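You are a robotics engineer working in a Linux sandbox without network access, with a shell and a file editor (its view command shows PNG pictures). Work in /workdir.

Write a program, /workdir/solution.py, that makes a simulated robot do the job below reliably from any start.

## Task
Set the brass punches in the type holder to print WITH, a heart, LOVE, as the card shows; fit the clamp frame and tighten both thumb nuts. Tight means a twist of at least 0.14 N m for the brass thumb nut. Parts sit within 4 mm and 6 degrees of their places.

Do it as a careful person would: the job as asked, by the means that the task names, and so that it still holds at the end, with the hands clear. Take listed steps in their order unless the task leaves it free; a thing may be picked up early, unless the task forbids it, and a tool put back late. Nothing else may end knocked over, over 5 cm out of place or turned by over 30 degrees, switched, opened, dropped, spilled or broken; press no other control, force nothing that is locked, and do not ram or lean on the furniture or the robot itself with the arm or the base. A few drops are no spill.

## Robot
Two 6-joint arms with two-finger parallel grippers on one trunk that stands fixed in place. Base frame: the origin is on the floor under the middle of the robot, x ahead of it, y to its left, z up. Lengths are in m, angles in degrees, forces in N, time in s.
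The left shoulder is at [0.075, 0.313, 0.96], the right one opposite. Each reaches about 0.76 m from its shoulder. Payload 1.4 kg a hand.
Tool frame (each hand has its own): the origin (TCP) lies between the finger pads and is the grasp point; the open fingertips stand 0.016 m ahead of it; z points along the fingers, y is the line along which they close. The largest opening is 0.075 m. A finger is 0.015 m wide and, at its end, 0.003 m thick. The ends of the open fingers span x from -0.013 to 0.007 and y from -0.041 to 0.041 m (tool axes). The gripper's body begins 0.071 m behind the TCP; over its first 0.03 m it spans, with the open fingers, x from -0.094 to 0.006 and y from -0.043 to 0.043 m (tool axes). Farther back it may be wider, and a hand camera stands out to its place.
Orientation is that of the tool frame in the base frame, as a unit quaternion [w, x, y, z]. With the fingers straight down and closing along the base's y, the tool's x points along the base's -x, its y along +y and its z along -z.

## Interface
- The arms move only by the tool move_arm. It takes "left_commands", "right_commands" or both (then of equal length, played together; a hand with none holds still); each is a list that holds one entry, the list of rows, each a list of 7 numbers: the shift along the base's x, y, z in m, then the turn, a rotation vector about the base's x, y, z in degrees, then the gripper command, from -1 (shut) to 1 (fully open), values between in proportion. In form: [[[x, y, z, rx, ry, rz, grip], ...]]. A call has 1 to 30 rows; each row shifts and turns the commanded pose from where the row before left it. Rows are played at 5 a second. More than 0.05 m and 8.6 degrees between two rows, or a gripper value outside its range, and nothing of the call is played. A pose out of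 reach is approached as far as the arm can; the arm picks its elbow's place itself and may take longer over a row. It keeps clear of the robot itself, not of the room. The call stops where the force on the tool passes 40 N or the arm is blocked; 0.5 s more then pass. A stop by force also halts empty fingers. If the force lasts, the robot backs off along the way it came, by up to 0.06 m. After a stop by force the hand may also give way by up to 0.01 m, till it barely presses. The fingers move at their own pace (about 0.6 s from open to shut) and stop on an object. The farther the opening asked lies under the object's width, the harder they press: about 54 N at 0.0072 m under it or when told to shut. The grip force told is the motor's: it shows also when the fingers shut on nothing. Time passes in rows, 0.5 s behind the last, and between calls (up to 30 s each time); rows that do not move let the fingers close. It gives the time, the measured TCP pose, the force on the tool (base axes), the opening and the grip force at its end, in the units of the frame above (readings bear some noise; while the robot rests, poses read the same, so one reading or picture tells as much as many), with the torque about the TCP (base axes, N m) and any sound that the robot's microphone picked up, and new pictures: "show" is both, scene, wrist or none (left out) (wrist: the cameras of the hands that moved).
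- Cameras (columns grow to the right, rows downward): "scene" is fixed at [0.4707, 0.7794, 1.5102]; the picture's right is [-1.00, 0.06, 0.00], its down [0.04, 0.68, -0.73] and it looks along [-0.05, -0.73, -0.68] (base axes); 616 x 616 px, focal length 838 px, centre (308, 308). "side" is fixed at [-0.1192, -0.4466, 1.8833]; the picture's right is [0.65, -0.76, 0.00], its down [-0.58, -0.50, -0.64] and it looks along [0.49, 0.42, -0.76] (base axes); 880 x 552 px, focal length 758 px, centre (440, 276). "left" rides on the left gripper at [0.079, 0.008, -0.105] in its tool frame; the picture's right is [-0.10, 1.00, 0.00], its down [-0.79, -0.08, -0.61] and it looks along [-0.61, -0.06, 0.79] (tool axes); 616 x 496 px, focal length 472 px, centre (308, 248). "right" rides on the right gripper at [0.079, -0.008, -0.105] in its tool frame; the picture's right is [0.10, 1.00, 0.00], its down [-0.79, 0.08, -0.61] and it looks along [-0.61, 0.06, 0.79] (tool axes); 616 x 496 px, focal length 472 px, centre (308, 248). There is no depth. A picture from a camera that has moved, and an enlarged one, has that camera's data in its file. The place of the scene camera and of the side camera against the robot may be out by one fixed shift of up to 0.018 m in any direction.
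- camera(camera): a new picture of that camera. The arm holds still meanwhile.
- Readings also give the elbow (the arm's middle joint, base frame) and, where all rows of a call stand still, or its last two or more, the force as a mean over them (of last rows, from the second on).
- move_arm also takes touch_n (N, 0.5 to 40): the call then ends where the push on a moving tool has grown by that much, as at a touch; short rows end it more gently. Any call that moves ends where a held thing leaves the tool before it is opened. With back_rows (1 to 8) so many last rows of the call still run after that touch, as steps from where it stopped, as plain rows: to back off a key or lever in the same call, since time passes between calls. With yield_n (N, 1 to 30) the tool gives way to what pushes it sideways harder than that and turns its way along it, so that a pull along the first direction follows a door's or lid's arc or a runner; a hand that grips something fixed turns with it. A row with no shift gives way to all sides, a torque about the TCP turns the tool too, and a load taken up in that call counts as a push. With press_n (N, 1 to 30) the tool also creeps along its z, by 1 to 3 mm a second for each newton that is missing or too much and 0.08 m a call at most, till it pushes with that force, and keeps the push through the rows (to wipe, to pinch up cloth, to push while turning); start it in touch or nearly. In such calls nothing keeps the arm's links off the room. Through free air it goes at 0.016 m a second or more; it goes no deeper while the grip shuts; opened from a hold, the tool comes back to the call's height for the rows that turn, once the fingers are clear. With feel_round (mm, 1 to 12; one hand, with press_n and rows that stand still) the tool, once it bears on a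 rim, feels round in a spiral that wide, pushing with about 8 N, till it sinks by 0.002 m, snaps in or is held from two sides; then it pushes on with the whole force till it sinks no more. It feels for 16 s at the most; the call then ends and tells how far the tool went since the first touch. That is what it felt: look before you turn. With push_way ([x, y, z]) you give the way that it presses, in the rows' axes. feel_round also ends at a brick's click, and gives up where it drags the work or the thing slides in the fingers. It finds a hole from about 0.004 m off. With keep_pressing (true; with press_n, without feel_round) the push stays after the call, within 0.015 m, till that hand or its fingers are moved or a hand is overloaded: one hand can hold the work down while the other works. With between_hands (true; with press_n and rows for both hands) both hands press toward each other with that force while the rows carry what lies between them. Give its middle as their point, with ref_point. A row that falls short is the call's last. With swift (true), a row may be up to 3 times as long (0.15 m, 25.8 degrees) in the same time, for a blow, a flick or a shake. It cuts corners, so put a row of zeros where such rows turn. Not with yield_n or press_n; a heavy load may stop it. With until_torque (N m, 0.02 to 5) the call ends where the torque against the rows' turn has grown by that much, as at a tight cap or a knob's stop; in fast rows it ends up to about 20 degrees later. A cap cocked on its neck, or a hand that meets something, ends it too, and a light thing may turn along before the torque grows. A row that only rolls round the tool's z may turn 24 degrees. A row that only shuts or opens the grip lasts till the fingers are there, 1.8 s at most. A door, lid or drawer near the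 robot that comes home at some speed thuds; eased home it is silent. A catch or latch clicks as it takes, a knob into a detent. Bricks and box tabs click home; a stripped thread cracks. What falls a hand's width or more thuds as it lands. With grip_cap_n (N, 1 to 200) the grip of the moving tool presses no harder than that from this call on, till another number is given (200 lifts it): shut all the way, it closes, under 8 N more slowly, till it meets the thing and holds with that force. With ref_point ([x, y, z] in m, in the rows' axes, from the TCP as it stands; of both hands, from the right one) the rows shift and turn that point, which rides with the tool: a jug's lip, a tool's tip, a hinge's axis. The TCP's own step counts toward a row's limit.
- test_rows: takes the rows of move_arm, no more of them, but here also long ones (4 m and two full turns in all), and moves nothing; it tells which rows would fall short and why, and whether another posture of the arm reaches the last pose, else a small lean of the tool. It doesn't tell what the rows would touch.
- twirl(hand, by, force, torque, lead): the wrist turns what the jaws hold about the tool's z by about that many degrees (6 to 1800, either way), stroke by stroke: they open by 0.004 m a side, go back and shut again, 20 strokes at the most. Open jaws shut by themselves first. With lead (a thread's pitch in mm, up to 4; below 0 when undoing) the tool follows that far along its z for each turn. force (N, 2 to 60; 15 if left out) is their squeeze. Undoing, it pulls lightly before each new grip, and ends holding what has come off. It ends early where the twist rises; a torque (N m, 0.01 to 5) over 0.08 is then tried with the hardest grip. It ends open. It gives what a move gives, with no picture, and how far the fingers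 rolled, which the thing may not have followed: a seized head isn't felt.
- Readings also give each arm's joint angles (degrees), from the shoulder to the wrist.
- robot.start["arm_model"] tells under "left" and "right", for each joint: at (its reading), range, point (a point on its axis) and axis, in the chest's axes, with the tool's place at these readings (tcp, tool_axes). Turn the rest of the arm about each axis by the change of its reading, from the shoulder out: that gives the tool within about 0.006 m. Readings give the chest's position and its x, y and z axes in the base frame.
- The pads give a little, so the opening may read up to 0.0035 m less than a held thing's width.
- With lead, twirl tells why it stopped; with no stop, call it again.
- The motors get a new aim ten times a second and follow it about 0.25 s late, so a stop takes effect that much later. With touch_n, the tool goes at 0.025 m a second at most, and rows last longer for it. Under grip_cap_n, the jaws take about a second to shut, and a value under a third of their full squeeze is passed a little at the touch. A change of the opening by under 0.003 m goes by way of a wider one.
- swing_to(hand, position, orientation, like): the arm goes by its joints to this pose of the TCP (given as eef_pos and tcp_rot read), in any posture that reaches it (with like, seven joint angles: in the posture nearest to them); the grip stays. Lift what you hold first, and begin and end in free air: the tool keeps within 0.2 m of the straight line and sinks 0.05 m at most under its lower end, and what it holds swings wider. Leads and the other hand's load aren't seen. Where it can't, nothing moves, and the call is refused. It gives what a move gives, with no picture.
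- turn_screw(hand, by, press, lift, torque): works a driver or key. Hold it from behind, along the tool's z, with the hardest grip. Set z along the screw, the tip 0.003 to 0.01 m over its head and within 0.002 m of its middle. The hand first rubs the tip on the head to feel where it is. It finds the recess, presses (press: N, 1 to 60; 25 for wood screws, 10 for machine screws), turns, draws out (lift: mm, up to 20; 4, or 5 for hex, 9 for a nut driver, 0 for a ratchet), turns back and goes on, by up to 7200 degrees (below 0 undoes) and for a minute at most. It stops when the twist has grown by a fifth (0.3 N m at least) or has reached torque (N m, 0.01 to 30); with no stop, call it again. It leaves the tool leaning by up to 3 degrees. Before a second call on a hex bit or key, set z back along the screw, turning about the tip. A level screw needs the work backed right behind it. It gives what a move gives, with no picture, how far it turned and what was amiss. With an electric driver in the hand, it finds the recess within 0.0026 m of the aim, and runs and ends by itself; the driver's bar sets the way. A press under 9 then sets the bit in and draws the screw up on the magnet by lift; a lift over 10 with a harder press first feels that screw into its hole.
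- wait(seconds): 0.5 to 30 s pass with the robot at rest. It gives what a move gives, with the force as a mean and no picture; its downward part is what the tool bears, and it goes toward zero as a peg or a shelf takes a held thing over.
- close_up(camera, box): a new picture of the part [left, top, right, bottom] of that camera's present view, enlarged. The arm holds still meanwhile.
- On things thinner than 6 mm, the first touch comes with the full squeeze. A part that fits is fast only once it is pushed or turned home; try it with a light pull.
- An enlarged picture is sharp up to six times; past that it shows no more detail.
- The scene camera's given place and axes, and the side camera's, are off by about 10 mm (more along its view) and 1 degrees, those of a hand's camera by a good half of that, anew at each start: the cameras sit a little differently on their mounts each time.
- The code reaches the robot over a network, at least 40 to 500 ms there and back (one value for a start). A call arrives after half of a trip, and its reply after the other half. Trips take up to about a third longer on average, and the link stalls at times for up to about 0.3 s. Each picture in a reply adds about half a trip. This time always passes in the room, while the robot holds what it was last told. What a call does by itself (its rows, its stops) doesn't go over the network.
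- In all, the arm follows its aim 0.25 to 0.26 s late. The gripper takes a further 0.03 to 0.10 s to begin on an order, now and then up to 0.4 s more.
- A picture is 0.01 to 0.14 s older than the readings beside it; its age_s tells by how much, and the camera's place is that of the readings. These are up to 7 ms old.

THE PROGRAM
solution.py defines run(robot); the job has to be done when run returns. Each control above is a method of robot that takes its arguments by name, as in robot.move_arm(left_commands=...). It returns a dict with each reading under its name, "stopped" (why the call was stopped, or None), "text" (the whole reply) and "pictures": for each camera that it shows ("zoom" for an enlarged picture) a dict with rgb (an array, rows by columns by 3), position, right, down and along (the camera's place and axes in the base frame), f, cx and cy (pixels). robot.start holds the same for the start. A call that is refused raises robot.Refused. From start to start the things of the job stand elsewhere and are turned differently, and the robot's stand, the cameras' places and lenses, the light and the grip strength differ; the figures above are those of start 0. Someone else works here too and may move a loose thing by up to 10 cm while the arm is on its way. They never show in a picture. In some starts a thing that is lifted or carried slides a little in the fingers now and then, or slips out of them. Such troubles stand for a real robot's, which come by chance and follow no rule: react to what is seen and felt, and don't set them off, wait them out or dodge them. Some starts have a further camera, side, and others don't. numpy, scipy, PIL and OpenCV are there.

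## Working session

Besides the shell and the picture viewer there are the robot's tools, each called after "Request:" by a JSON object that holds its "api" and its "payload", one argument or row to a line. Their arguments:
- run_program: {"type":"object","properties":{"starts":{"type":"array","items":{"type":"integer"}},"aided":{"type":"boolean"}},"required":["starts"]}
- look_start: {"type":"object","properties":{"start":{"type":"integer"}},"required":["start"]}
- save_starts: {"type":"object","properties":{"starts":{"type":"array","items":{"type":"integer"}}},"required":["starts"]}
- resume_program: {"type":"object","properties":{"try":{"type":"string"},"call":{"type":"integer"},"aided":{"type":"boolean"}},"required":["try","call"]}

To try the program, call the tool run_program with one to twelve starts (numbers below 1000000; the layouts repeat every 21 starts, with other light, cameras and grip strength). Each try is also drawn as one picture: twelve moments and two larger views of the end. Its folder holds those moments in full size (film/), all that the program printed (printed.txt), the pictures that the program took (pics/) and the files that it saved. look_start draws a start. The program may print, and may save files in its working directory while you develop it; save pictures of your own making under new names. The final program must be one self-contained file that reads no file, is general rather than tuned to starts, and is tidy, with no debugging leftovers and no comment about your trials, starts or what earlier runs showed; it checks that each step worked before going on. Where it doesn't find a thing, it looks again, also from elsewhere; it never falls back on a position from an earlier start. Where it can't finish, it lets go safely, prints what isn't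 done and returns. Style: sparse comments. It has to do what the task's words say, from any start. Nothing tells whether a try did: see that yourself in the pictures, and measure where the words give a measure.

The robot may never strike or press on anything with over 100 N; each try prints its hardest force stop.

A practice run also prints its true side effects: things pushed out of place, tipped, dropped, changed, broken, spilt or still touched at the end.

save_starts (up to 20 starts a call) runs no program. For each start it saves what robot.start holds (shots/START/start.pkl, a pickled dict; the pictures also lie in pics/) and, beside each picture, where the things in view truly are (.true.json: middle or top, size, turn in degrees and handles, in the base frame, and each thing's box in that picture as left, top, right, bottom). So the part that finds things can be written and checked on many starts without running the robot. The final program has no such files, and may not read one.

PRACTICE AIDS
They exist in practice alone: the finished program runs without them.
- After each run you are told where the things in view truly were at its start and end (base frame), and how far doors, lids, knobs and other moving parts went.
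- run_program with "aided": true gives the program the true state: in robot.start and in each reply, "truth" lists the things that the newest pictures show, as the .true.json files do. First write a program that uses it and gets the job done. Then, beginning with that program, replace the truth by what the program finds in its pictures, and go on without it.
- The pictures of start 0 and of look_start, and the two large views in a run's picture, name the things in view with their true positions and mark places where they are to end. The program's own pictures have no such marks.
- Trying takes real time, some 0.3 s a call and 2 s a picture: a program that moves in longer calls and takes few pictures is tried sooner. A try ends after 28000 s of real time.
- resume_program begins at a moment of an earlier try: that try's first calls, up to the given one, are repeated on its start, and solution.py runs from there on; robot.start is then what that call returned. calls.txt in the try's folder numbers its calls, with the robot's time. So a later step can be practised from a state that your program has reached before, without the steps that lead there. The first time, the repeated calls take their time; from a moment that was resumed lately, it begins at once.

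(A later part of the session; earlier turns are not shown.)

```bash
cd /workdir; ls; ls runs/012_start0; cat runs/012_start0/trace.txt | cut -c1-220 | tail -90
```

```text
dev
mk.sh
mont.py
pics
runs
shots
solution.py
src
start0
tools_list.py
v
calls.txt
chart.png
film
film.png
pics
printed.txt
solution.pycat: runs/012_start0/trace.txt: No such file or directory
```

```bash
cd /workdir; cat src/a_geom.py src/b_shapes.py
```

```text
"""Sets the punches of WITH (heart) LOVE in the type holder, fits the clamp frame and tightens both nuts."""
import functools

import cv2
import numpy as np
from scipy.spatial import ConvexHull
from scipy.spatial.transform import Rotation

A = np.array
norm = np.linalg.norm
X, Y, Z = np.eye(3)
MM = 1e-3
TABLE = 0.76


# ---------------------------------------------------------------- poses

def unit(v):
    return v / (norm(v, axis=-1, keepdims=True) + 1e-12)


def rot(v):
    return Rotation.from_rotvec(np.array(v, float), degrees=True).as_matrix()


def rotvec(R):
    return Rotation.from_matrix(R[..., :3, :3]).as_rotvec(degrees=True)


def pose(p=(0, 0, 0), R=np.eye(3)):
    p, R = np.asarray(p, float), np.asarray(R, float)
    T = np.zeros(np.broadcast_shapes(p.shape[:-1], R.shape[:-2]) + (4, 4))
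    T[..., :3, :3], T[..., :3, 3], T[..., 3, 3] = R, p, 1
    return T


def turn(axis, angle):
    return pose(R=rot(np.multiply.outer(angle, axis)))


def shift(x=0.0, y=0.0, z=0.0):
    return pose([x, y, z])


def flat(x, y, yaw=0.0, z=TABLE):
    return shift(x, y, z) @ turn(Z, yaw)


def place(T):
    return T[..., :3, 3]


def apply(T, P):
    return P @ np.swapaxes(T[..., :3, :3], -1, -2) + (T[..., None, :3, 3] if T.ndim > 2 else T[:3, 3])


def heading(v):
    return np.degrees(np.arctan2(v[..., 1], v[..., 0]))


def tilt(T):
    return np.degrees(np.arccos(np.clip(T[..., 2, 2], -1, 1)))


def nudged(T, twist):
    return pose(place(T) + twist[:3], rot(np.degrees(twist[3:])) @ T[:3, :3])


def between(T0, T1):
    return np.r_[place(T1) - place(T0), np.radians(rotvec(T1[:3, :3] @ T0[:3, :3].T))]


def grid(*axes):
    return np.stack(np.meshgrid(*axes, indexing="ij"), -1).reshape(-1, len(axes))


inv = np.linalg.inv


# ---------------------------------------------------------------- arm kinematics

SHOULDER = {"left": A([0.06, 0.3, 0.96]), "right": A([0.06, -0.3, 0.96])}
UPPER_ARM, FOREARM, WRIST, HAND, HAND_OFFSET, ELBOW_BEND = 0.264, 0.2522, 0.0737, 0.1666, 0.044, 13.76
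JOINT_LOW = A([-120, -60, ELBOW_BEND + 8, -88, -88, -118])
JOINT_HIGH = A([120, 118, 170, 88, 88, 118])
DOWN = turn(Y, 180)


def joints(side, T):
    x, z = T[..., :3, 0], T[..., :3, 2]
    w = place(T) - HAND * z - HAND_OFFSET * x - SHOULDER[side]
    out = unit(w * [1, 1, 0])
    pitch = np.arctan2((z * out).sum(-1), z[..., 2]) % (2 * np.pi)
    r, h = (w * out).sum(-1) - 0.02 - WRIST * np.sin(pitch), w[..., 2] - WRIST * np.cos(pitch)
    elbow = np.arccos(np.clip((r * r + h * h - UPPER_ARM ** 2 - FOREARM ** 2) / (2 * UPPER_ARM * FOREARM), -1, 1))
    lift = np.arctan2(r, h) - np.arctan2(FOREARM * np.sin(elbow), UPPER_ARM + FOREARM * np.cos(elbow))
    elbow = elbow + np.radians(ELBOW_BEND)
    x0 = out * np.cos(pitch)[..., None] - Z * np.sin(pitch)[..., None]
    swing = np.arcsin(np.clip((z * np.cross(Z, out)).sum(-1), -1, 1))
    roll = np.arctan2((np.cross(x0, x) * z).sum(-1), (x0 * x).sum(-1))
    return np.degrees(np.stack([np.radians(heading(w)), lift, elbow, pitch - lift - elbow, swing, roll], -1))


def reach(side, T):
    """Degrees left to the nearest joint limit; below zero the pose is out of reach."""
    q = joints(side, T)
    return np.minimum(q - JOINT_LOW, JOINT_HIGH - q).min(-1)


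def chain(side, q):
    """Points on the six joint axes, those axes, and the tool's pose."""
    out, across = rot(q[0] * Z)[:, :2].T
    way = lambda a: rot(a * across)[:, 2]
    pitch = q[1:4].sum()
    links = [SHOULDER[side], 0.02 * out, UPPER_ARM * way(q[1]), FOREARM * way(q[1] + q[2] - ELBOW_BEND),
             WRIST * way(pitch), 0 * Z]
    points = np.cumsum(links, 0)
    z = rot(-q[4] * way(pitch + 90)) @ way(pitch)
    x = rot(q[5] * z) @ way(pitch + 90)
    tool = pose(points[-1] + HAND * z + HAND_OFFSET * x, np.c_[x, np.cross(z, x), z])
    return points, A([Z, across, across, across, -way(pitch + 90), z]), tool


def tool_at(p, yaw=0.0, lean=0.0):
    return pose(p) @ turn(Z, yaw) @ turn(Y, -lean) @ DOWN


# ---------------------------------------------------------------- shapes (given in mm)

def path(points):
    points = np.asarray(points, float)
    return np.stack([points[:-1], points[1:]], 1)


def loop(points):
    return path(np.r_[points, points[:1]])


def rim(a, b, z):
    return loop([(-a, -b, z), (a, -b, z), (a, b, z), (-a, b, z)])


def slab(a, b, low, high):
    return grid([-a, a], [-b, b], [low, high])


def uprights(a, b, low, high):
    return slab(a, b, low, high).reshape(4, 2, 3)


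def block(a, b, low, high):
    return np.r_[rim(a, b, low), rim(a, b, high), uprights(a, b, low, high)]


def circle(x, radius, z, count=16):
    angles = np.arange(count) * 2 * np.pi / count
    return np.c_[x + radius * np.cos(angles), radius * np.sin(angles), np.full(count, z)]


def drum(x, radius, low, high):
    return np.r_[circle(x, radius, low, 10), circle(x, radius, high, 10)]


def dotted(lines, step):
    """Points along the lines, each with the piece of line that it stands for."""
    counts = np.maximum(1, (norm(lines[:, 1] - lines[:, 0], axis=1) / step).round().astype(int))
    pieces = np.repeat((lines[:, 1] - lines[:, 0]) / counts[:, None], counts, 0)
    along = np.concatenate([np.arange(n) + 0.5 for n in counts])
    return (np.repeat(lines[:, 0], counts, 0) + along[:, None] * pieces) * MM, pieces * MM


class Shape:
    """Convex solids and their looks: edges, drums (x, radius, low, high), and patches that have or lack a colour."""

    def __init__(self, solids, lines=(), step=1.0, drums=(), colour=None, patches=None, glyph=None, rough=0.05):
        self.solids = [np.asarray(s, float) * MM for s in solids]
        self.corners = np.concatenate(self.solids)
        self.middle = (self.corners.min(0) + self.corners.max(0)) / 2
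        self.radius = norm(self.corners - self.middle, axis=1).max()
        self.grain = min(self.radius / 3, 0.012)
        faces = [np.unique(ConvexHull(s).equations.round(6), axis=0) for s in self.solids]
        self.hull = ConvexHull(self.corners).equations
        self.planes = A([np.resize(f, (max(map(len, faces)), 4)) for f in faces])
        self.drums, self.colour, self.glyph, self.rough = drums, colour, glyph, rough * MM
        self.patches = [(np.asarray(p) * MM, sign) for p, sign in patches or [(s, 1) for s in solids]]
        if len(lines):
            self.dots = dotted(np.concatenate(lines), step)
        if glyph:
            self.glyph_dots = dotted(np.concatenate([loop(np.c_[g, np.full(len(g), 24)]) for g in glyph]), step)

    def distance(self, P):
        return (P @ self.planes[..., :3].reshape(-1, 3).T + self.planes[..., 3].ravel()).reshape(
            P.shape[:-1] + self.planes.shape[:2]).max(-1).min(-1)

    def hides(self, P, eye, margin=-1e-4):
        at_point = self.planes[..., :3] @ P.T + self.planes[..., 3:] - margin
        slope = (self.planes[..., :3] @ eye + self.planes[..., 3] - margin)[..., None] - at_point
        cross = -at_point / np.where(abs(slope) < 1e-9, 1e-9, slope)
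        enter, leave = np.where(slope < 0, cross, 0).max(1), np.where(slope < 0, 1, cross).min(1)
        return (enter < leave).any(0)

    def faces(self, eye):
        return self.glyph is not None and unit(eye - 0.024 * Z)[2] > 0.3

    def coat(self, eye, pixels, size):
        image = np.zeros(size, np.float32)
        for points, sign in self.patches + ([(self.solids[1][1::2], 0)] if self.faces(eye) else []):
            hull = cv2.convexHull((np.clip(pixels(points), -2e3, 2e3) * 8).astype(np.int32))
            cv2.fillConvexPoly(image, hull, sign, shift=3)
        return image

    def edges(self, eye, letter=True):
        """Edge points in sight of the eye, their pieces, and whether the pale side is known to be on their left."""
        parts = [self.dots]
        for x, radius, low, high in self.drums:
            angles = np.radians(heading(eye - x * MM * X) + np.linspace(-90, 90, 9))
            foot = np.c_[x + radius * np.cos(angles), radius * np.sin(angles), np.full(9, low)]
            parts.append(dotted(path(np.r_[foot[:1] + (high - low) * Z, foot, foot[-1:] + (high - low) * Z]), 1.0))
        plain = sum(len(p) for p, _ in parts)
        if letter and self.faces(eye):
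            parts.append(self.glyph_dots)
        P, pieces = map(np.concatenate, zip(*parts))
        seen = ~self.hides(P, eye)
        return P[seen], pieces[seen], (np.arange(len(P)) >= plain)[seen]


def outline_of(text, mirrored=False):
    points = A(text.split(), float).reshape(-1, 2) / 10
    return np.r_[points, (points * [-1, 1])[points[:, 0] > 0][::-1]] if mirrored else points


def punch(width, outer, *holes):
    a = width / 2
    glyph = [g if (cv2.contourArea(np.float32(g), True) > 0) == (g is outer) else g[::-1] for g in (outer, *holes)]
    shoulder = path([(-a, 9, 6), (-a, 13, 6), (a, 13, 6), (a, 9, 6), (-a, 9, 6)])
    return Shape([slab(a, 13, 0, 6), slab(a, 9, 0, 22)],
                 [rim(a, 13, 0), uprights(a, 13, 0, 6), shoulder, shoulder * [1, -1, 1], uprights(a, 9, 6, 22),
                  rim(a, 9, 22)], colour="brass", glyph=glyph)


PUNCHES = {
    "W": punch(21.5, outline_of("0 44 11 44 40 -31 66 57 59 57 59 71 104 71 104 57 90 57 52 -71 29 -71 0 6", True)),
    "I": punch(9, outline_of("32 71 32 57 12 57 12 -57 32 -57 32 -71", True)),
    "T": punch(14, outline_of("61 71 61 32 45 32 45 49 12 49 12 -57 30 -57 30 -71", True)),
    "H": punch(16.5, outline_of("39 11 39 57 28 57 28 71 74 71 74 57 63 57 63 -57 74 -57 74 -71 28 -71 28 -57 "
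                                "39 -57 39 -11", True)),
    "heart": punch(15.8, outline_of("0 40 12 53 33 60 52 53 63 39 66 24 58 2 13 -41 0 -60", True)),
    "L": punch(12, outline_of("54 71 54 57 44 57 44 -57 54 -57 54 -71 -51 -71 -51 -32 -35 -32 -35 -49 19 -49 "
                              "19 57 8 57 8 71")),
    "O": punch(17.5, circle(0, 1, 0, 24)[:, :2] * [7.5, 7.2], circle(0, 1, 0, 24)[:, :2] * [4.9, 5.1]),
    "V": punch(15, outline_of("0 -34 31 57 26 57 26 71 71 71 71 57 57 57 12 -71", True)),
    "E": punch(13, outline_of("24 -11 -30 -11 -30 11 24 11 24 49 -40 49 -40 32 -56 32 -56 71 59 71 59 57 48 57 "
                              "48 -57 59 -57 59 -71 -56 -71 -56 -32 -40 -32 -40 -49 24 -49")),
    "F": punch(11.3, outline_of("13 -11 -21 -11 -21 11 13 11 13 49 -32 49 -32 32 -48 32 -48 71 48 71 48 57 37 57 "
                                "37 -57 48 -57 48 -71 2 -71 2 -57 13 -57")),
    "A": punch(18, outline_of("10 71 72 -57 87 -57 87 -71 44 -71 44 -57 47 -57 36 -35", True),
               outline_of("0 43 26 -13", True)),
    "N": punch(19.5, outline_of("-90 71 -44 71 -44 57 -56 57 -56 -41 52 71 77 71 77 -57 90 -57 90 -71 44 -71 44 -57 "
                                "56 -57 56 41 -52 -71 -77 -71 -77 57 -90 57")),
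}
ROW = ["W", "I", "T", "H", "heart", "L", "O", "V", "E"]
STUD, POCKET_END, POCKET_FLOOR, HOLDER_TOP, STUD_TOP = 100.2, 68.5, 8.8, 14.2, 29.0


def walls(a, b, inner_a, inner_b, low, high):
    return [grid(x, y, [low, high]) for s in (-1, 1)
            for x, y in (([-a, a], [s * inner_b, s * b]), ([s * inner_a, s * a], [-b, b]))]


def on_card(a, low, high, side=-1):
    return A([(x, side * 42 * (1 - t), 109 * t) for x, t in ((-a, low), (a, low), (a, high), (-a, high))])


HOLDER = Shape([slab(113, 24, 0, POCKET_FLOOR), *walls(113, 24, POCKET_END, 13.5, 0, HOLDER_TOP),
                *[drum(x, 3, 0, STUD_TOP) for x in (-STUD, STUD)]],
               [block(113, 24, 0, HOLDER_TOP), block(POCKET_END, 13.5, POCKET_FLOOR, HOLDER_TOP),
                *[loop(circle(x, 1.9, STUD_TOP, 10)) for x in (-STUD, STUD)]],
               1.5, [(x, 3, HOLDER_TOP, STUD_TOP - 1.4) for x in (-STUD, STUD)],
               "steel", [(slab(123, 36, 0, HOLDER_TOP), -1), (slab(113, 24, 0, HOLDER_TOP), 1)])
FRAME = Shape(walls(113, 22, 70.5, 10.2, 0, 4),
              [block(113, 22, 0, 4), block(70.5, 10.2, 0, 4), *[loop(circle(x, 3.7, 4)) for x in (-STUD, STUD)]], 1.5,
              colour="wood", patches=[(slab(113, 22, 4, 4), -1), (slab(70, 10, 4, 4), 1)])
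REST = Shape([slab(90, 24, 0, 12)])
NUT = Shape([drum(0, 10.9, 0, 11)], [loop(circle(0, 10.9, 11, 32)), loop(circle(0, 3.1, 11))], 1.0,
            [(0, 10.9, 0, 11)], "brass", rough=0.25)
BOARD = Shape([slab(82, 90, 0, 11)], [block(82, 90, 0, 11)], 3.0,
              colour="wood", patches=[(slab(97, 105, 0, 11), -1), (slab(82, 90, 0, 11), 1)])
CARD = Shape([np.r_[on_card(75, 0, 1), on_card(75, 0, 1, 1)]],
             [loop(on_card(*band)) for band in ((75, 0, 1), (75, 0, 1, 1), (68, 0.125, 0.347), (68, 0.382, 0.526),
                                                (41, 0.19, 0.278))], 2.0,
             colour="plain", patches=[(on_card(75, 0, 1), 1), (on_card(68, 0.125, 0.347), 0),
                                      (on_card(68, 0.382, 0.526), -1), (on_card(41, 0.19, 0.278), -1)], rough=0.5)
FINGER = [(16, -4.5, 2.9), (-12, -31, 7.9), (-49, -76, 25), (-64, -90, 25)]


@functools.lru_cache(None)
def gripper(opening):
    """The hand at an opening in mm; its edges are the outline of the fingertips."""
    half, solids, lines, skin = opening / 2, [], [], []
    for side in (A([1, 1, 1]), A([1, -1, 1])):
        cuts = A([grid([x, 6], [half, half + thick], [z]) for z, x, thick in FINGER]) * side
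        solids += [np.r_[a, b] for a, b in zip(cuts, cuts[1:])]
        lines += [path(A(p) * side) for p in ([(6, half + 7.7, -11), (6, half + 2.9, 15.3)],
                                              [(5.5, half, 16), (-4.5, half, 16), (-21, half, -2.3)])]
        for a, b, count, step in zip(cuts, cuts[1:], (8, 4, 2), (4.0, 10.0, 16.0)):
            skin += [dotted(loop(c[[0, 1, 3, 2]]), step)[0] for c in np.linspace(a, b, count)]
        skin.append(cuts[0] * MM)
    body, camera = grid([-94, 8], [-43, 43], [-61, -170]), grid([62, 96], [-24, 24], [-87, -125])
    skin += [MM * grid(*np.linspace(box[0], box[-1], 5).T) for box in (body, camera)]
    shape = Shape(solids + [np.maximum(body, -100)], lines, 0.7)
    shape.skin = np.concatenate(skin)
    return shape


def width_of(shape):
    return np.ptp(shape.corners[:, 0])
```

```bash
cd /workdir; cat src/c_view.py
```

```text
# ---------------------------------------------------------------- pictures

def sample(image, uv, border=cv2.BORDER_REPLICATE):
    uv = uv.astype(np.float32)
    return cv2.remap(image, uv[..., 0], uv[..., 1], cv2.INTER_LINEAR, borderMode=border)


def blur(image, sigma):
    return cv2.GaussianBlur(image, (0, 0), sigma)


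def ramp(value, low, high):
    return np.clip((value - low) / (high - low), 0, 1)


def table_white(rgb):
    pixels = rgb[::3, ::3].reshape(-1, 3).astype(np.float32)
    pale = pixels[np.ptp(pixels, axis=1) <= np.maximum(0.35 * pixels.max(1), np.ptp(pixels, axis=1).min())]
    return np.median(pale[pale.sum(1) >= np.percentile(pale.sum(1), 85)], 0) + 1


def camera_of(picture):
    u, _, vt = np.linalg.svd(np.c_[picture["right"], picture["down"], picture["along"]])
    return pose(picture["position"], u @ vt)


class Thing:
    def __init__(self, shape, T):
        self.shape, self.T, self.named, self.moves = shape, T, False, 0

    @property
    def middle(self):
        return apply(self.T, self.shape.middle)

    def distance(self, P):
        return self.shape.distance(apply(inv(self.T), P))


class Lens:
    """A camera's pose and optics, and the known things that may stand in its way."""

    def __init__(self, picture):
        self.camera, self.hand, self.things = camera_of(picture), None, []
        self.f, self.centre = picture["f"], A([picture["cx"], picture["cy"]]) - 0.5
        self.size = A(np.shape(picture["rgb"])[1::-1])

    @property
    def eye(self):
        return place(self.camera)

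    def project(self, P):
        d = (P - self.eye) @ self.camera[:3, :3]
        return self.centre + self.f * d[..., :2] / np.maximum(d[..., 2:], 1e-3)

    def on_plane(self, uv, z):
        ray = np.concatenate([(uv - self.centre) / self.f, np.ones(uv.shape[:-1] + (1,))], -1) @ self.camera[:3, :3].T
        return self.eye + ray * (z - self.eye[2]) / np.minimum(ray[..., 2:], -1e-3)

    def scale(self, p):
        return self.f / norm(p - self.eye, axis=-1)

    def inside(self, P, border=3):
        uv = self.project(P)
        return ((uv > border) & (uv < self.size - 1 - border)).all(-1)

    def shows(self, P, but=None):
        seen = self.inside(P)
        for thing in self.things + [self.hand] * bool(self.hand):
            gap = norm(np.cross(unit(P - self.eye), thing.middle - self.eye), axis=-1).min(initial=1)
            if thing is not but and gap < thing.shape.radius:
                back = inv(thing.T)
                margin = 8e-4 if thing is self.hand else -3e-4
                seen &= ~thing.shape.hides(apply(back, P), apply(back, self.eye), margin)
        return seen

    def share(self, thing):
        return self.shows(apply(thing.T, thing.shape.edges(apply(inv(thing.T), self.eye))[0]), thing).mean()


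class View(Lens):
    def __init__(self, picture, white):
        super().__init__(picture)
        smooth = blur(np.asarray(picture["rgb"], np.float32), 0.7)
        self.lab = cv2.cvtColor(smooth / 255, cv2.COLOR_RGB2Lab)
        r, g, b = np.moveaxis(smooth / np.float32(white) + 0.02, 2, 0)
        strength, hue = 1 - b / r, (g - b) / np.maximum(r - b, 0.02)
        self.light = (r + g) / 2
        self.brass = np.maximum(ramp(strength, 0.36, 0.5) * ramp(hue, 0.52, 0.6),
                                ramp(strength, 0.74, 0.82) * ramp(hue, 0.38, 0.46))
        self.wood = ramp((1.8 * r - 3 * g + 1.2 * b) / r, 0.1, 0.2) * ramp(strength, 0.12, 0.2)
        self.plain = ramp(abs(strength), 0.25, 0.18) * ramp(self.light, 0.5, 0.62)
        self.steel = ramp(strength, 0.2, 0.12) * ramp(self.light, 0.7, 0.55)
        self.mask = np.ones_like(self.light)

    def outline(self, things, margin=0):
        image = np.zeros_like(self.light)
        for corners in (apply(thing.T, solid) for thing in things for solid in thing.shape.solids):
            cv2.fillConvexPoly(image, cv2.convexHull(np.int32(np.clip(self.project(corners), -9e3, 9e3))), 1)
        return cv2.dilate(image, np.ones((2 * margin + 1,) * 2))

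    def brass_spots(self, known=()):
        """Places where brass shows that none of the known things accounts for, the largest first."""
        rest = self.brass * self.mask * (1 - self.outline(known, int(0.003 * self.f / (self.eye[2] - TABLE))))
        found = cv2.morphologyEx((rest > 0.6).astype(np.uint8), cv2.MORPH_OPEN, np.ones((2, 2)))
        _, _, stats, middles = cv2.connectedComponentsWithStats(found)
        spots = self.on_plane(middles[1:], TABLE + 0.012)
        areas = stats[1:, 4] / self.scale(spots) ** 2
        near = (abs(spots[:, 0] - 0.5) < 0.32) & (abs(spots[:, 1]) < 0.65)
        return [spots[k] for k in np.argsort(-areas) if near[k] and 50e-6 < areas[k] < 4000e-6]


def search(view, guesses, centre, radius, cell):
    """Slides each (shape, pose) over the level plane round the centre; gives (score, shape, pose), best first."""
    half = int(1.5 * max(shape.radius for shape, _ in guesses) / cell) + 2
    free = int(radius / cell)
    steps = np.arange(-half - free, half + free + 1) * cell
    uv = view.project(centre + np.dstack([*np.meshgrid(steps, steps), np.zeros((len(steps),) * 2)]))
    softness = max(0.3, 0.5 * cell * view.scale(centre))
    lab = blur(sample(blur(view.lab, softness), uv), 0.6)
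    gx, gy = np.gradient(lab, axis=1), np.gradient(lab, axis=0)
    field = np.dstack([(gx * gx - gy * gy).sum(2), (2 * gx * gy).sum(2)]) / ((gx * gx + gy * gy).sum(2)[..., None] + 5)
    valid = sample(view.mask, uv, cv2.BORDER_CONSTANT)[..., None]
    tint = sample(blur(getattr(view, guesses[0][0].colour), softness), uv) - 0.5
    image = np.float32(np.dstack([blur(field * valid, 0.7), tint]) * valid)
    cells = lambda P: (view.on_plane(view.project(P), centre[2]) - centre)[:, :2] / cell + half
    results = []
    for shape, T in guesses:
        eye = apply(inv(T), view.eye)
        P, pieces, _ = shape.edges(eye, letter=False)
        at = cells(apply(T, P))
        d = cells(apply(T, P + pieces)) - at
        template = np.zeros((2 * half + 1,) * 2 + (3,), np.float32)
        u, v = np.clip(at.round().astype(int), 0, 2 * half).T
        across = np.c_[d[:, 1] ** 2 - d[:, 0] ** 2, -2 * d[:, 0] * d[:, 1], 0 * u]
        np.add.at(template, (v, u), across / (norm(d, axis=1)[:, None] + 1e-9))
        template[..., 2] = shape.coat(eye, lambda P: cells(apply(T, P)), template.shape[:2]) * cell / shape.grain
        match = cv2.matchTemplate(image, template, cv2.TM_CCORR)
        _, score, _, (u, v) = cv2.minMaxLoc(match)
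        results.append((score * cell, shape, shift((u - free) * cell, (v - free) * cell) @ T))
    return sorted(results, key=lambda r: -r[0])


def nearest_edges(view, uv, across, pale_left, reach):
    """For each point, the offset in pixels to the likeliest edge across it, and how clear that edge is."""
    steps = np.arange(-reach - 2, reach + 3)
    along = across[:, ::-1] * [-1, 1]
    profile = sum(sample(view.lab, uv[:, None] + steps[:, None] * across[:, None] + k * along[:, None])
                  for k in (-1.5, 0, 1.5)) / 3
    change = (profile[:, 2:] - profile[:, :-2]) / 2
    size = norm(change, axis=2) * ~(pale_left[:, None] & (change[..., 0] < 0))
    before, peak, after = size[:, :-2], size[:, 1:-1], size[:, 2:]
    merit = (peak >= before) * (peak > after) * peak / (peak + 2.5) * np.exp(-(steps[2:-2] / (0.85 * reach)) ** 2)
    best = np.arange(len(uv)), merit.argmax(1)
    a, b, c = before[best], peak[best], after[best]
    offset = steps[2:-2][best[1]] + np.clip(0.5 * (a - c) / np.minimum(a - 2 * b + c, -1e-6), -0.5, 0.5)
    return offset, (merit[best] > 0) * b * b / (b * b + 1.5 ** 2)


class Fit(Thing):
    """A shape fitted to the edges in a view, with the measures of how well it fits."""

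    def __init__(self, view, shape, T, reach=0.002, but=None, letter=True, sway=30.0):
        super().__init__(shape, T)
        self.support = self.length = self.share = self.tint = self.letter = self.score = 0.0
        scale = view.scale(self.middle)
        first = max(4.0, reach * scale)
        prior = np.repeat([1e3, 2 / np.radians(sway) ** 2], 3)
        for pixels in np.geomspace(first, 3, 3 + int(np.log2(first))).round().astype(int):
            P, pieces, pale_left = shape.edges(apply(inv(self.T), view.eye), letter)
            seen = view.shows(apply(self.T, P), but)
            if seen.sum() < 15:
                return
            P, pieces, pale_left = P[seen], pieces[seen], pale_left[seen]
            uv = view.project(apply(self.T, P))
            d = view.project(apply(self.T, P + pieces)) - uv
            across = unit(d[:, ::-1] * [1, -1])
            offset, clear = nearest_edges(view, uv, across, pale_left, pixels)
            aim = uv + offset[:, None] * across
            for _ in range(3):
                points = apply(self.T, P)
                miss = ((aim - view.project(points)) * across).sum(1)
                c = (points - view.eye) @ view.camera[:3, :3]
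                pull = np.c_[across, -(across * c[:, :2]).sum(1) / c[:, 2]] * view.f / c[:, 2:] @ view.camera[:3, :3].T
                J = np.c_[pull, np.cross(points - place(self.T), pull)]
                weight = clear / (1 + (miss / max(0.7, 0.2 * pixels)) ** 2) ** 2
                normal = J.T @ (J * weight[:, None])
                force = J.T @ (weight * miss) + prior * between(self.T, T)
                self.T = nudged(self.T, np.linalg.solve(normal + np.diag(prior + np.repeat([1e4, 30], 3)), force))
        self.covariance = inv(normal / (1.2 + 1e-4 * scale) ** 2 + np.diag([1e2] * 3 + [4] * 3))
        hit, lengths = clear * (abs(miss) < 1 + shape.rough * scale), norm(d, axis=1) / scale
        self.length, self.share = hit @ lengths, seen.mean()
        self.support = self.length / lengths.sum()
        self.score = (hit - 0.35) @ lengths
        if shape.colour:
            self.weigh_colour(view, but, letter)

    def weigh_colour(self, view, but, letter):
        eye = apply(inv(self.T), view.eye)
        if letter and self.shape.faces(eye):
            self.letter = read_letter(view, self, but)[0]
        coat = self.shape.coat(eye, lambda P: view.project(apply(self.T, P)), view.mask.shape) * view.mask
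        agreement = coat * (getattr(view, self.shape.colour) - 0.5)
        self.tint = 0.5 + min([agreement[part].mean() for part in (coat > 0, coat < 0) if part.any()], default=-0.5)
        self.score += agreement.sum() / view.scale(self.middle) ** 2 / self.shape.grain + 0.15 * self.letter ** 3


def read_letter(view, thing, but=None, slack=(0, 0)):
    """Correlation of a punch's face, as seen, with its letter, and the pose within the slack that gives it."""
    cell, shape = 3e-4, thing.shape
    half = A([width_of(shape) / 2 / cell - 1, 0.0082 / cell]).astype(int)
    face = lambda a, b: np.dstack(np.meshgrid(np.arange(-a, a + 1) * cell, np.arange(-b, b + 1) * cell, 0.024))
    seen = np.float32(sample(view.light, view.project(apply(thing.T, face(*half + slack)))))
    P = face(*half)
    letter = np.zeros(P.shape[:2], np.float32)
    cv2.fillPoly(letter, [np.int32(16 * (g * MM / cell + half)) for g in shape.glyph], 1, shift=4)
    sight = P - apply(inv(thing.T), view.eye)
    use = (abs((P - sight * 0.002 / sight[..., 2:])[..., :2]) < (half + [0, 2]) * cell).all(-1) | (letter > 0)
    use &= view.shows(apply(thing.T, P.reshape(-1, 3)), but).reshape(use.shape)
    if use.mean() < 0.4:
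        return 0.0, thing.T
    letter = blur(letter, max(1.0, 1 / (cell * view.scale(thing.middle))))
    match = cv2.matchTemplate(seen, letter, cv2.TM_CCOEFF_NORMED, mask=np.float32(use))
    _, best, _, at = cv2.minMaxLoc(np.nan_to_num(match, posinf=0))
    return best, thing.T @ shift(*(A(at) - slack) * cell)


def resting(shape, R, at):
    """The shape, so turned, with its lowest corner on the table and its middle over a place."""
    return pose([*(at - R @ shape.middle)[:2], TABLE - (shape.corners @ R.T)[:, 2].min()], R)


def punch_guesses(at, tilts, turns):
    return [(PUNCHES[k], resting(PUNCHES[k], rot(yaw * Z) @ rot(t), at))
            for k in "ILTHNW" for t in tilts for yaw in range(0, turns, 10)]


def best_of(fits):
    return max(fits, key=lambda f: f.score)


def polished(view, fit, but=None):
    if fit.letter < 0.7 or fit.support > 0.8:
        return fit
    rocked = [fit.T @ shift(z=0.024) @ turn(axis, 9) @ shift(z=-0.024) for axis in (X, -X, Y, -Y)]
    return best_of([fit] + [Fit(view, fit.shape, T, but=but) for T in rocked])


def name_punch(view, fit):
    """Tries the letters, and so the widths, on a fitted punch."""
    if fit.shape.faces(apply(inv(fit.T), view.eye)):
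        options = [(*read_letter(view, Thing(shape, fit.T @ turn(Z, flip)), slack=(14, 5)), shape)
                   for shape in PUNCHES.values() for flip in (0, 180)]
    else:
        options = [(-abs(width_of(shape) - width_of(fit.shape)), fit.T, shape) for shape in PUNCHES.values()]
    options.sort(key=lambda o: -o[0])
    return polished(view, best_of(Fit(view, shape, T, 0.0012) for _, T, shape in options[:5]))


def believable(fit):
    return (fit.letter > 0.85 and fit.support > 0.45) or (fit.support > 0.62 and fit.tint > 0.7 and fit.share > 0.6)


def recognise(view, at, radius=0.02):
    """The nut or punch that shows best near a place."""
    best = Fit(view, *search(view, [(NUT, resting(NUT, np.eye(3), at))], at, radius, MM)[0][1:])
    stages = (([0 * X], 180), ([90 * Y, 104 * X, 32 * X, 32 * Y], 360),
              ([23 * (X + Y), 23 * (X - Y), 60 * X, 60 * Y], 360))
    for tilts, turns in stages:
        if believable(best) and best.support > 0.62 and (best.shape is NUT or best.letter > 0.88 or tilt(best.T) > 75):
            break
        found = search(view, punch_guesses(at, tilts, turns), at, radius, MM)[:14]
        fits = sorted((Fit(view, shape, T, letter=False) for _, shape, T in found), key=lambda f: -f.score)
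        best = best_of([best] + [name_punch(view, fit) for fit in fits[:2]])
    return best


def refit(view, shape, poses, radius, but=None, sway=10.0):
    """The best fit of a shape within a radius of some poses that share a place."""
    cell = np.clip(radius / 40, MM, 3 * MM)
    found = search(view, [(shape, T) for T in poses], apply(poses[0], shape.middle), radius, cell)
    starts = [pose(view.eye + (place(T) - view.eye) * k, T[:3, :3]) for _, _, T in found[:2 + 2 * (radius > 0.05)]
              for k in ((0.96, 1, 1.04) if radius > 0.02 and shape.radius > 0.05 else (1,))]
    return best_of(Fit(view, shape, T, 2 * cell, but, sway=sway) for T in starts + poses[:1])


def find_fingers(view, opening):
    """Fits the dark fingertips in a view whose camera is given in the tool's frame."""
    shape = gripper(opening)
    P, pieces = shape.dots
    across = unit(np.cross(P - view.eye, pieces)) * np.sign(P[:, 1:2]) * 0.0012
    offsets = grid(*[np.arange(-0.0165, 0.017, 0.0015)] * 3)
    shade = blur(np.sqrt(view.light), 1.5)
    outside, inside = (sample(shade, view.project(offsets[:, None] + (P + k * across)[::2])) for k in (1, -1))
    best = offsets[(outside - inside).mean(1).argmax()]
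    return Fit(view, shape, pose(best), sway=0.5)
```

```bash
cd /workdir; cat src/d_map.py src/e_arm.py
```

```text
# ---------------------------------------------------------------- where the hands and the things truly are

def gravity(points, axes, tool):
    """Rough torque of the arm's own weight on each joint."""
    middles = np.r_[(points[:4] + points[1:5]) / 2, [points[4], points[4] + 0.09 * tool[:3, 2]]]
    weights = A([0, 12, 10, 4, 4, 6.0])
    return A([np.cross(weights[j:] @ (middles[j:] - points[j]), -Z) @ axes[j] for j in range(6)])


class Map:
    """A Kalman filter over the poses of the things and the errors of the arms and of the scene camera.

    An arm has six joint offsets, six sags, six plays, a shift of its tool and a turn of its camera."""
    FIRST = {"left": 0, "right": 24, "scene": 48}
    PLAY = np.radians(0.15)

    def __init__(self):
        arm = np.repeat([0.023, 0.003, self.PLAY, 0.001, 0.008], [6, 6, 6, 3, 3])
        self.P = np.diag(np.r_[arm, arm, np.repeat([0.015, 0.017], 3)] ** 2)
        self.errors, self.things = np.zeros(54), []

    def of(self, camera):
        return self.errors[self.FIRST[camera]:][:24]

    def slot(self, thing):
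        return 54 + 6 * self.things.index(thing) + np.arange(6)

    def tool(self, side, read):
        e, q = self.of(side), joints(side, read)
        points, axes, nominal = chain(side, q)
        bent = chain(side, q + np.degrees(e[:6] + e[6:12] * gravity(points, axes, nominal) + e[12:18]))[2]
        return bent @ inv(nominal) @ read @ shift(*e[18:21])

    def reading_for(self, side, T):
        read = T
        for _ in range(3):
            read = read @ inv(self.tool(side, read)) @ T
        return read

    def moved(self, side, travel):
        keep, k = np.exp(-0.02 - travel / 12), self.FIRST[side] + 12 + np.arange(6)
        self.errors[k] *= keep
        self.P[k] *= keep
        self.P[:, k] *= keep
        self.P[k, k] += (1 - keep ** 2) * self.PLAY ** 2

    def gradient(self, view, thing):
        """How the errors would show in the thing's pose, as the view gives it."""
        H, p, first = np.zeros((6, len(self.P))), place(thing.T), self.FIRST[view.name]
        screws = lambda points, axes: np.c_[np.cross(axes, p - points), axes].T
        if view.name == "scene":
            H[:, first:first + 6] = np.c_[np.eye(6, 3), screws(view.eye, np.eye(3))]
        else:
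            points, axes, tool = chain(view.name, joints(view.name, view.hand.T))
            S = screws(points, axes)
            H[:, first:first + 24] = np.c_[S, S * gravity(points, axes, tool), S, np.eye(6, 3) @ tool[:3, :3],
                                           screws(place(tool), tool[:3, :3].T)]
        H[:, self.slot(thing)] = -np.eye(6)
        return H

    def doubt(self, view, thing):
        H = self.gradient(view, thing)[:3]
        return np.sqrt(np.trace(H @ self.P @ H.T))

    def update(self, H, miss, noise, gate=np.inf):
        S = H @ self.P @ H.T + noise
        if miss @ np.linalg.solve(S, miss) > gate:
            return False
        K = np.linalg.solve(S, H @ self.P).T
        step, keep = K @ miss, np.eye(len(self.P)) - K @ H
        self.P = keep @ self.P @ keep.T + K @ noise @ K.T
        self.errors += step[:54]
        for thing, twist in zip(self.things, step[54:].reshape(-1, 6)):
            thing.T = nudged(thing.T, twist)
        return True

    def remove(self, thing):
        if thing in self.things:
            self.P = np.delete(np.delete(self.P, self.slot(thing), 0), self.slot(thing), 1)
            self.things.remove(thing)

    def put(self, thing, T, spread=0.003):
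        self.remove(thing)
        thing.T = T
        self.things.append(thing)
        self.P = np.pad(self.P, (0, 6))
        self.loosen(thing, np.repeat([spread, 20 * spread], 3))

    def loosen(self, thing, spread):
        self.P[self.slot(thing), self.slot(thing)] += np.square(spread)

    def observe(self, view, thing, fit):
        if not (thing in self.things and self.update(self.gradient(view, thing), between(fit.T, thing.T),
                                                     fit.covariance, 25)):
            self.put(thing, fit.T, 0.05)
            self.update(self.gradient(view, thing), np.zeros(6), fit.covariance)

    def settle(self, thing, floor):
        """Uses that the thing lies on one of its faces at that height, if so it seems."""
        faces = thing.shape.hull
        face = faces[(faces[:, :3] @ thing.T[2, :3]).argmin()]
        down = thing.T[:3, :3] @ face[:3]
        H = np.zeros((3, len(self.P)))
        H[:, self.slot(thing)[2:5]] = np.eye(3)
        miss = np.r_[floor - face[3] - thing.T[2, 3], np.cross(down, -Z)[:2]]
        return self.update(H, miss, np.diag([3e-4, 4e-3, 4e-3]) ** 2, 14)


# ---------------------------------------------------------------- arms

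class Trouble(Exception):
    pass


class Arm:
    """Moves one hand between true poses."""

    def __init__(self, world, side):
        self.world, self.robot, self.map, self.side = world, world.robot, world.map, side
        self.held, self.in_hand, self.asked, self.read = None, None, 0.075, None
        self.note(self.robot.start)
        self.given_mount = self.mount = inv(self.read) @ camera_of(self.robot.start["pictures"][side])
        outward = np.sign(SHOULDER[side][1])
        self.home = tool_at(SHOULDER[side] + [0.2, 0.1 * outward, 0.02], 25 * outward)

    def note(self, reply):
        w, x, y, z = reply[self.side + "_tcp_rot"]
        before, self.read = self.read, pose(reply[self.side + "_eef_pos"], Rotation.from_quat([x, y, z, w]).as_matrix())
        self.opening, self.force = reply[self.side + "_opening"], A(reply[self.side + "_force"])
        if before is not None:
            self.map.moved(self.side, abs(joints(self.side, self.read) - joints(self.side, before)).max())
        return reply

    @property
    def pose(self):
        return self.map.tool(self.side, self.read)

    def play(self, rows, **options):
        rows = [[*map(float, row), float(np.clip(self.asked / 0.0375 - 1, -1, 1))] for row in rows]
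        for first in range(0, len(rows), 30):
            reply = self.note(self.robot.move_arm(**{self.side + "_commands": [rows[first:first + 30]]}, **options))
            if reply["stopped"]:
                break
        return reply

    def follow(self, poses, step=0.045, rest=1, **options):
        rows, last = [], self.read
        for T in poses:
            read = self.map.reading_for(self.side, T)
            d, last = between(last, read) * np.repeat([1, 180 / np.pi], 3), read
            count = int(max(norm(d[:3]) / step, norm(d[3:]) / 8.3)) + 1
            rows += [d / count] * count
        return self.play(rows + [np.zeros(6)] * rest, **options)

    def go(self, T, step=0.015, within=None, **options):
        """A straight move; with a tolerance it is repeated till the hand has got there."""
        reply = self.follow([T], step, **options)
        for _ in range(4 if within else 0):
            if reply["stopped"] or norm(place(T) - place(self.pose)) < within:
                break
            reply = self.follow([T], step, **options)
        return reply

    def grip(self, opening, **options):
        self.asked = opening
        return self.play([np.zeros(6)], **options)

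    def route(self, goal):
        """Poses from here to the goal, no higher than is needed to clear what stands on the table."""
        start = self.pose
        q0, q1 = joints(self.side, start), joints(self.side, goal)
        way = norm(place(goal) - place(start))
        best = None
        for rise in (0, 0.02, 0.045, 0.08, 0.13, 0.19):
            t = np.linspace(0, 1, 3 + int(max(abs(q1 - q0).max() / 6.5, (way + 2.5 * rise) / 0.035)))[:, None]
            edge = min(0.45, rise / (way + 2.5 * rise + 1e-3) + 1e-3)
            s = ramp(t, 0.7 * edge, 1 - 0.7 * edge)
            poses = A([chain(self.side, q)[2] for q in q0 + s * (q1 - q0)])
            poses[:, :3, 3] = place(start) + s * (place(goal) - place(start)) + rise * ramp(
                np.minimum(t, 1 - t), 0, edge) * Z
            for _ in range(25):
                beyond = reach(self.side, poses[1:-1]) < min(2, reach(self.side, goal), reach(self.side, start))
                poses[1:-1, :2, 3] += 0.006 * beyond[:, None] * unit(SHOULDER[self.side] - place(poses[1:-1]))[:, :2]
            room = self.world.room_for_hand(poses, max(self.opening, self.asked), self.held, self.in_hand)
            lack = (np.minimum(0.02, min(room[0], room[-1]) + 0.1 * np.minimum(t, 1 - t)[:, 0] - 0.002) - room).max()
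            if best is None or lack < best[0]:
                best = lack, [*poses[1:-1], goal]
            if lack <= 0:
                break
        return best[1]

    def travel(self, goal):
        for _ in range(3):
            for other in self.world.arms.values():
                if other is not self and norm(place(other.pose) - place(other.home)) > 0.06:
                    other.follow(other.route(other.home))
            if not self.follow(self.route(goal))["stopped"]:
                return
            self.go(shift(z=0.02) @ self.pose)
        raise Trouble("the %s arm is blocked" % self.side)
```

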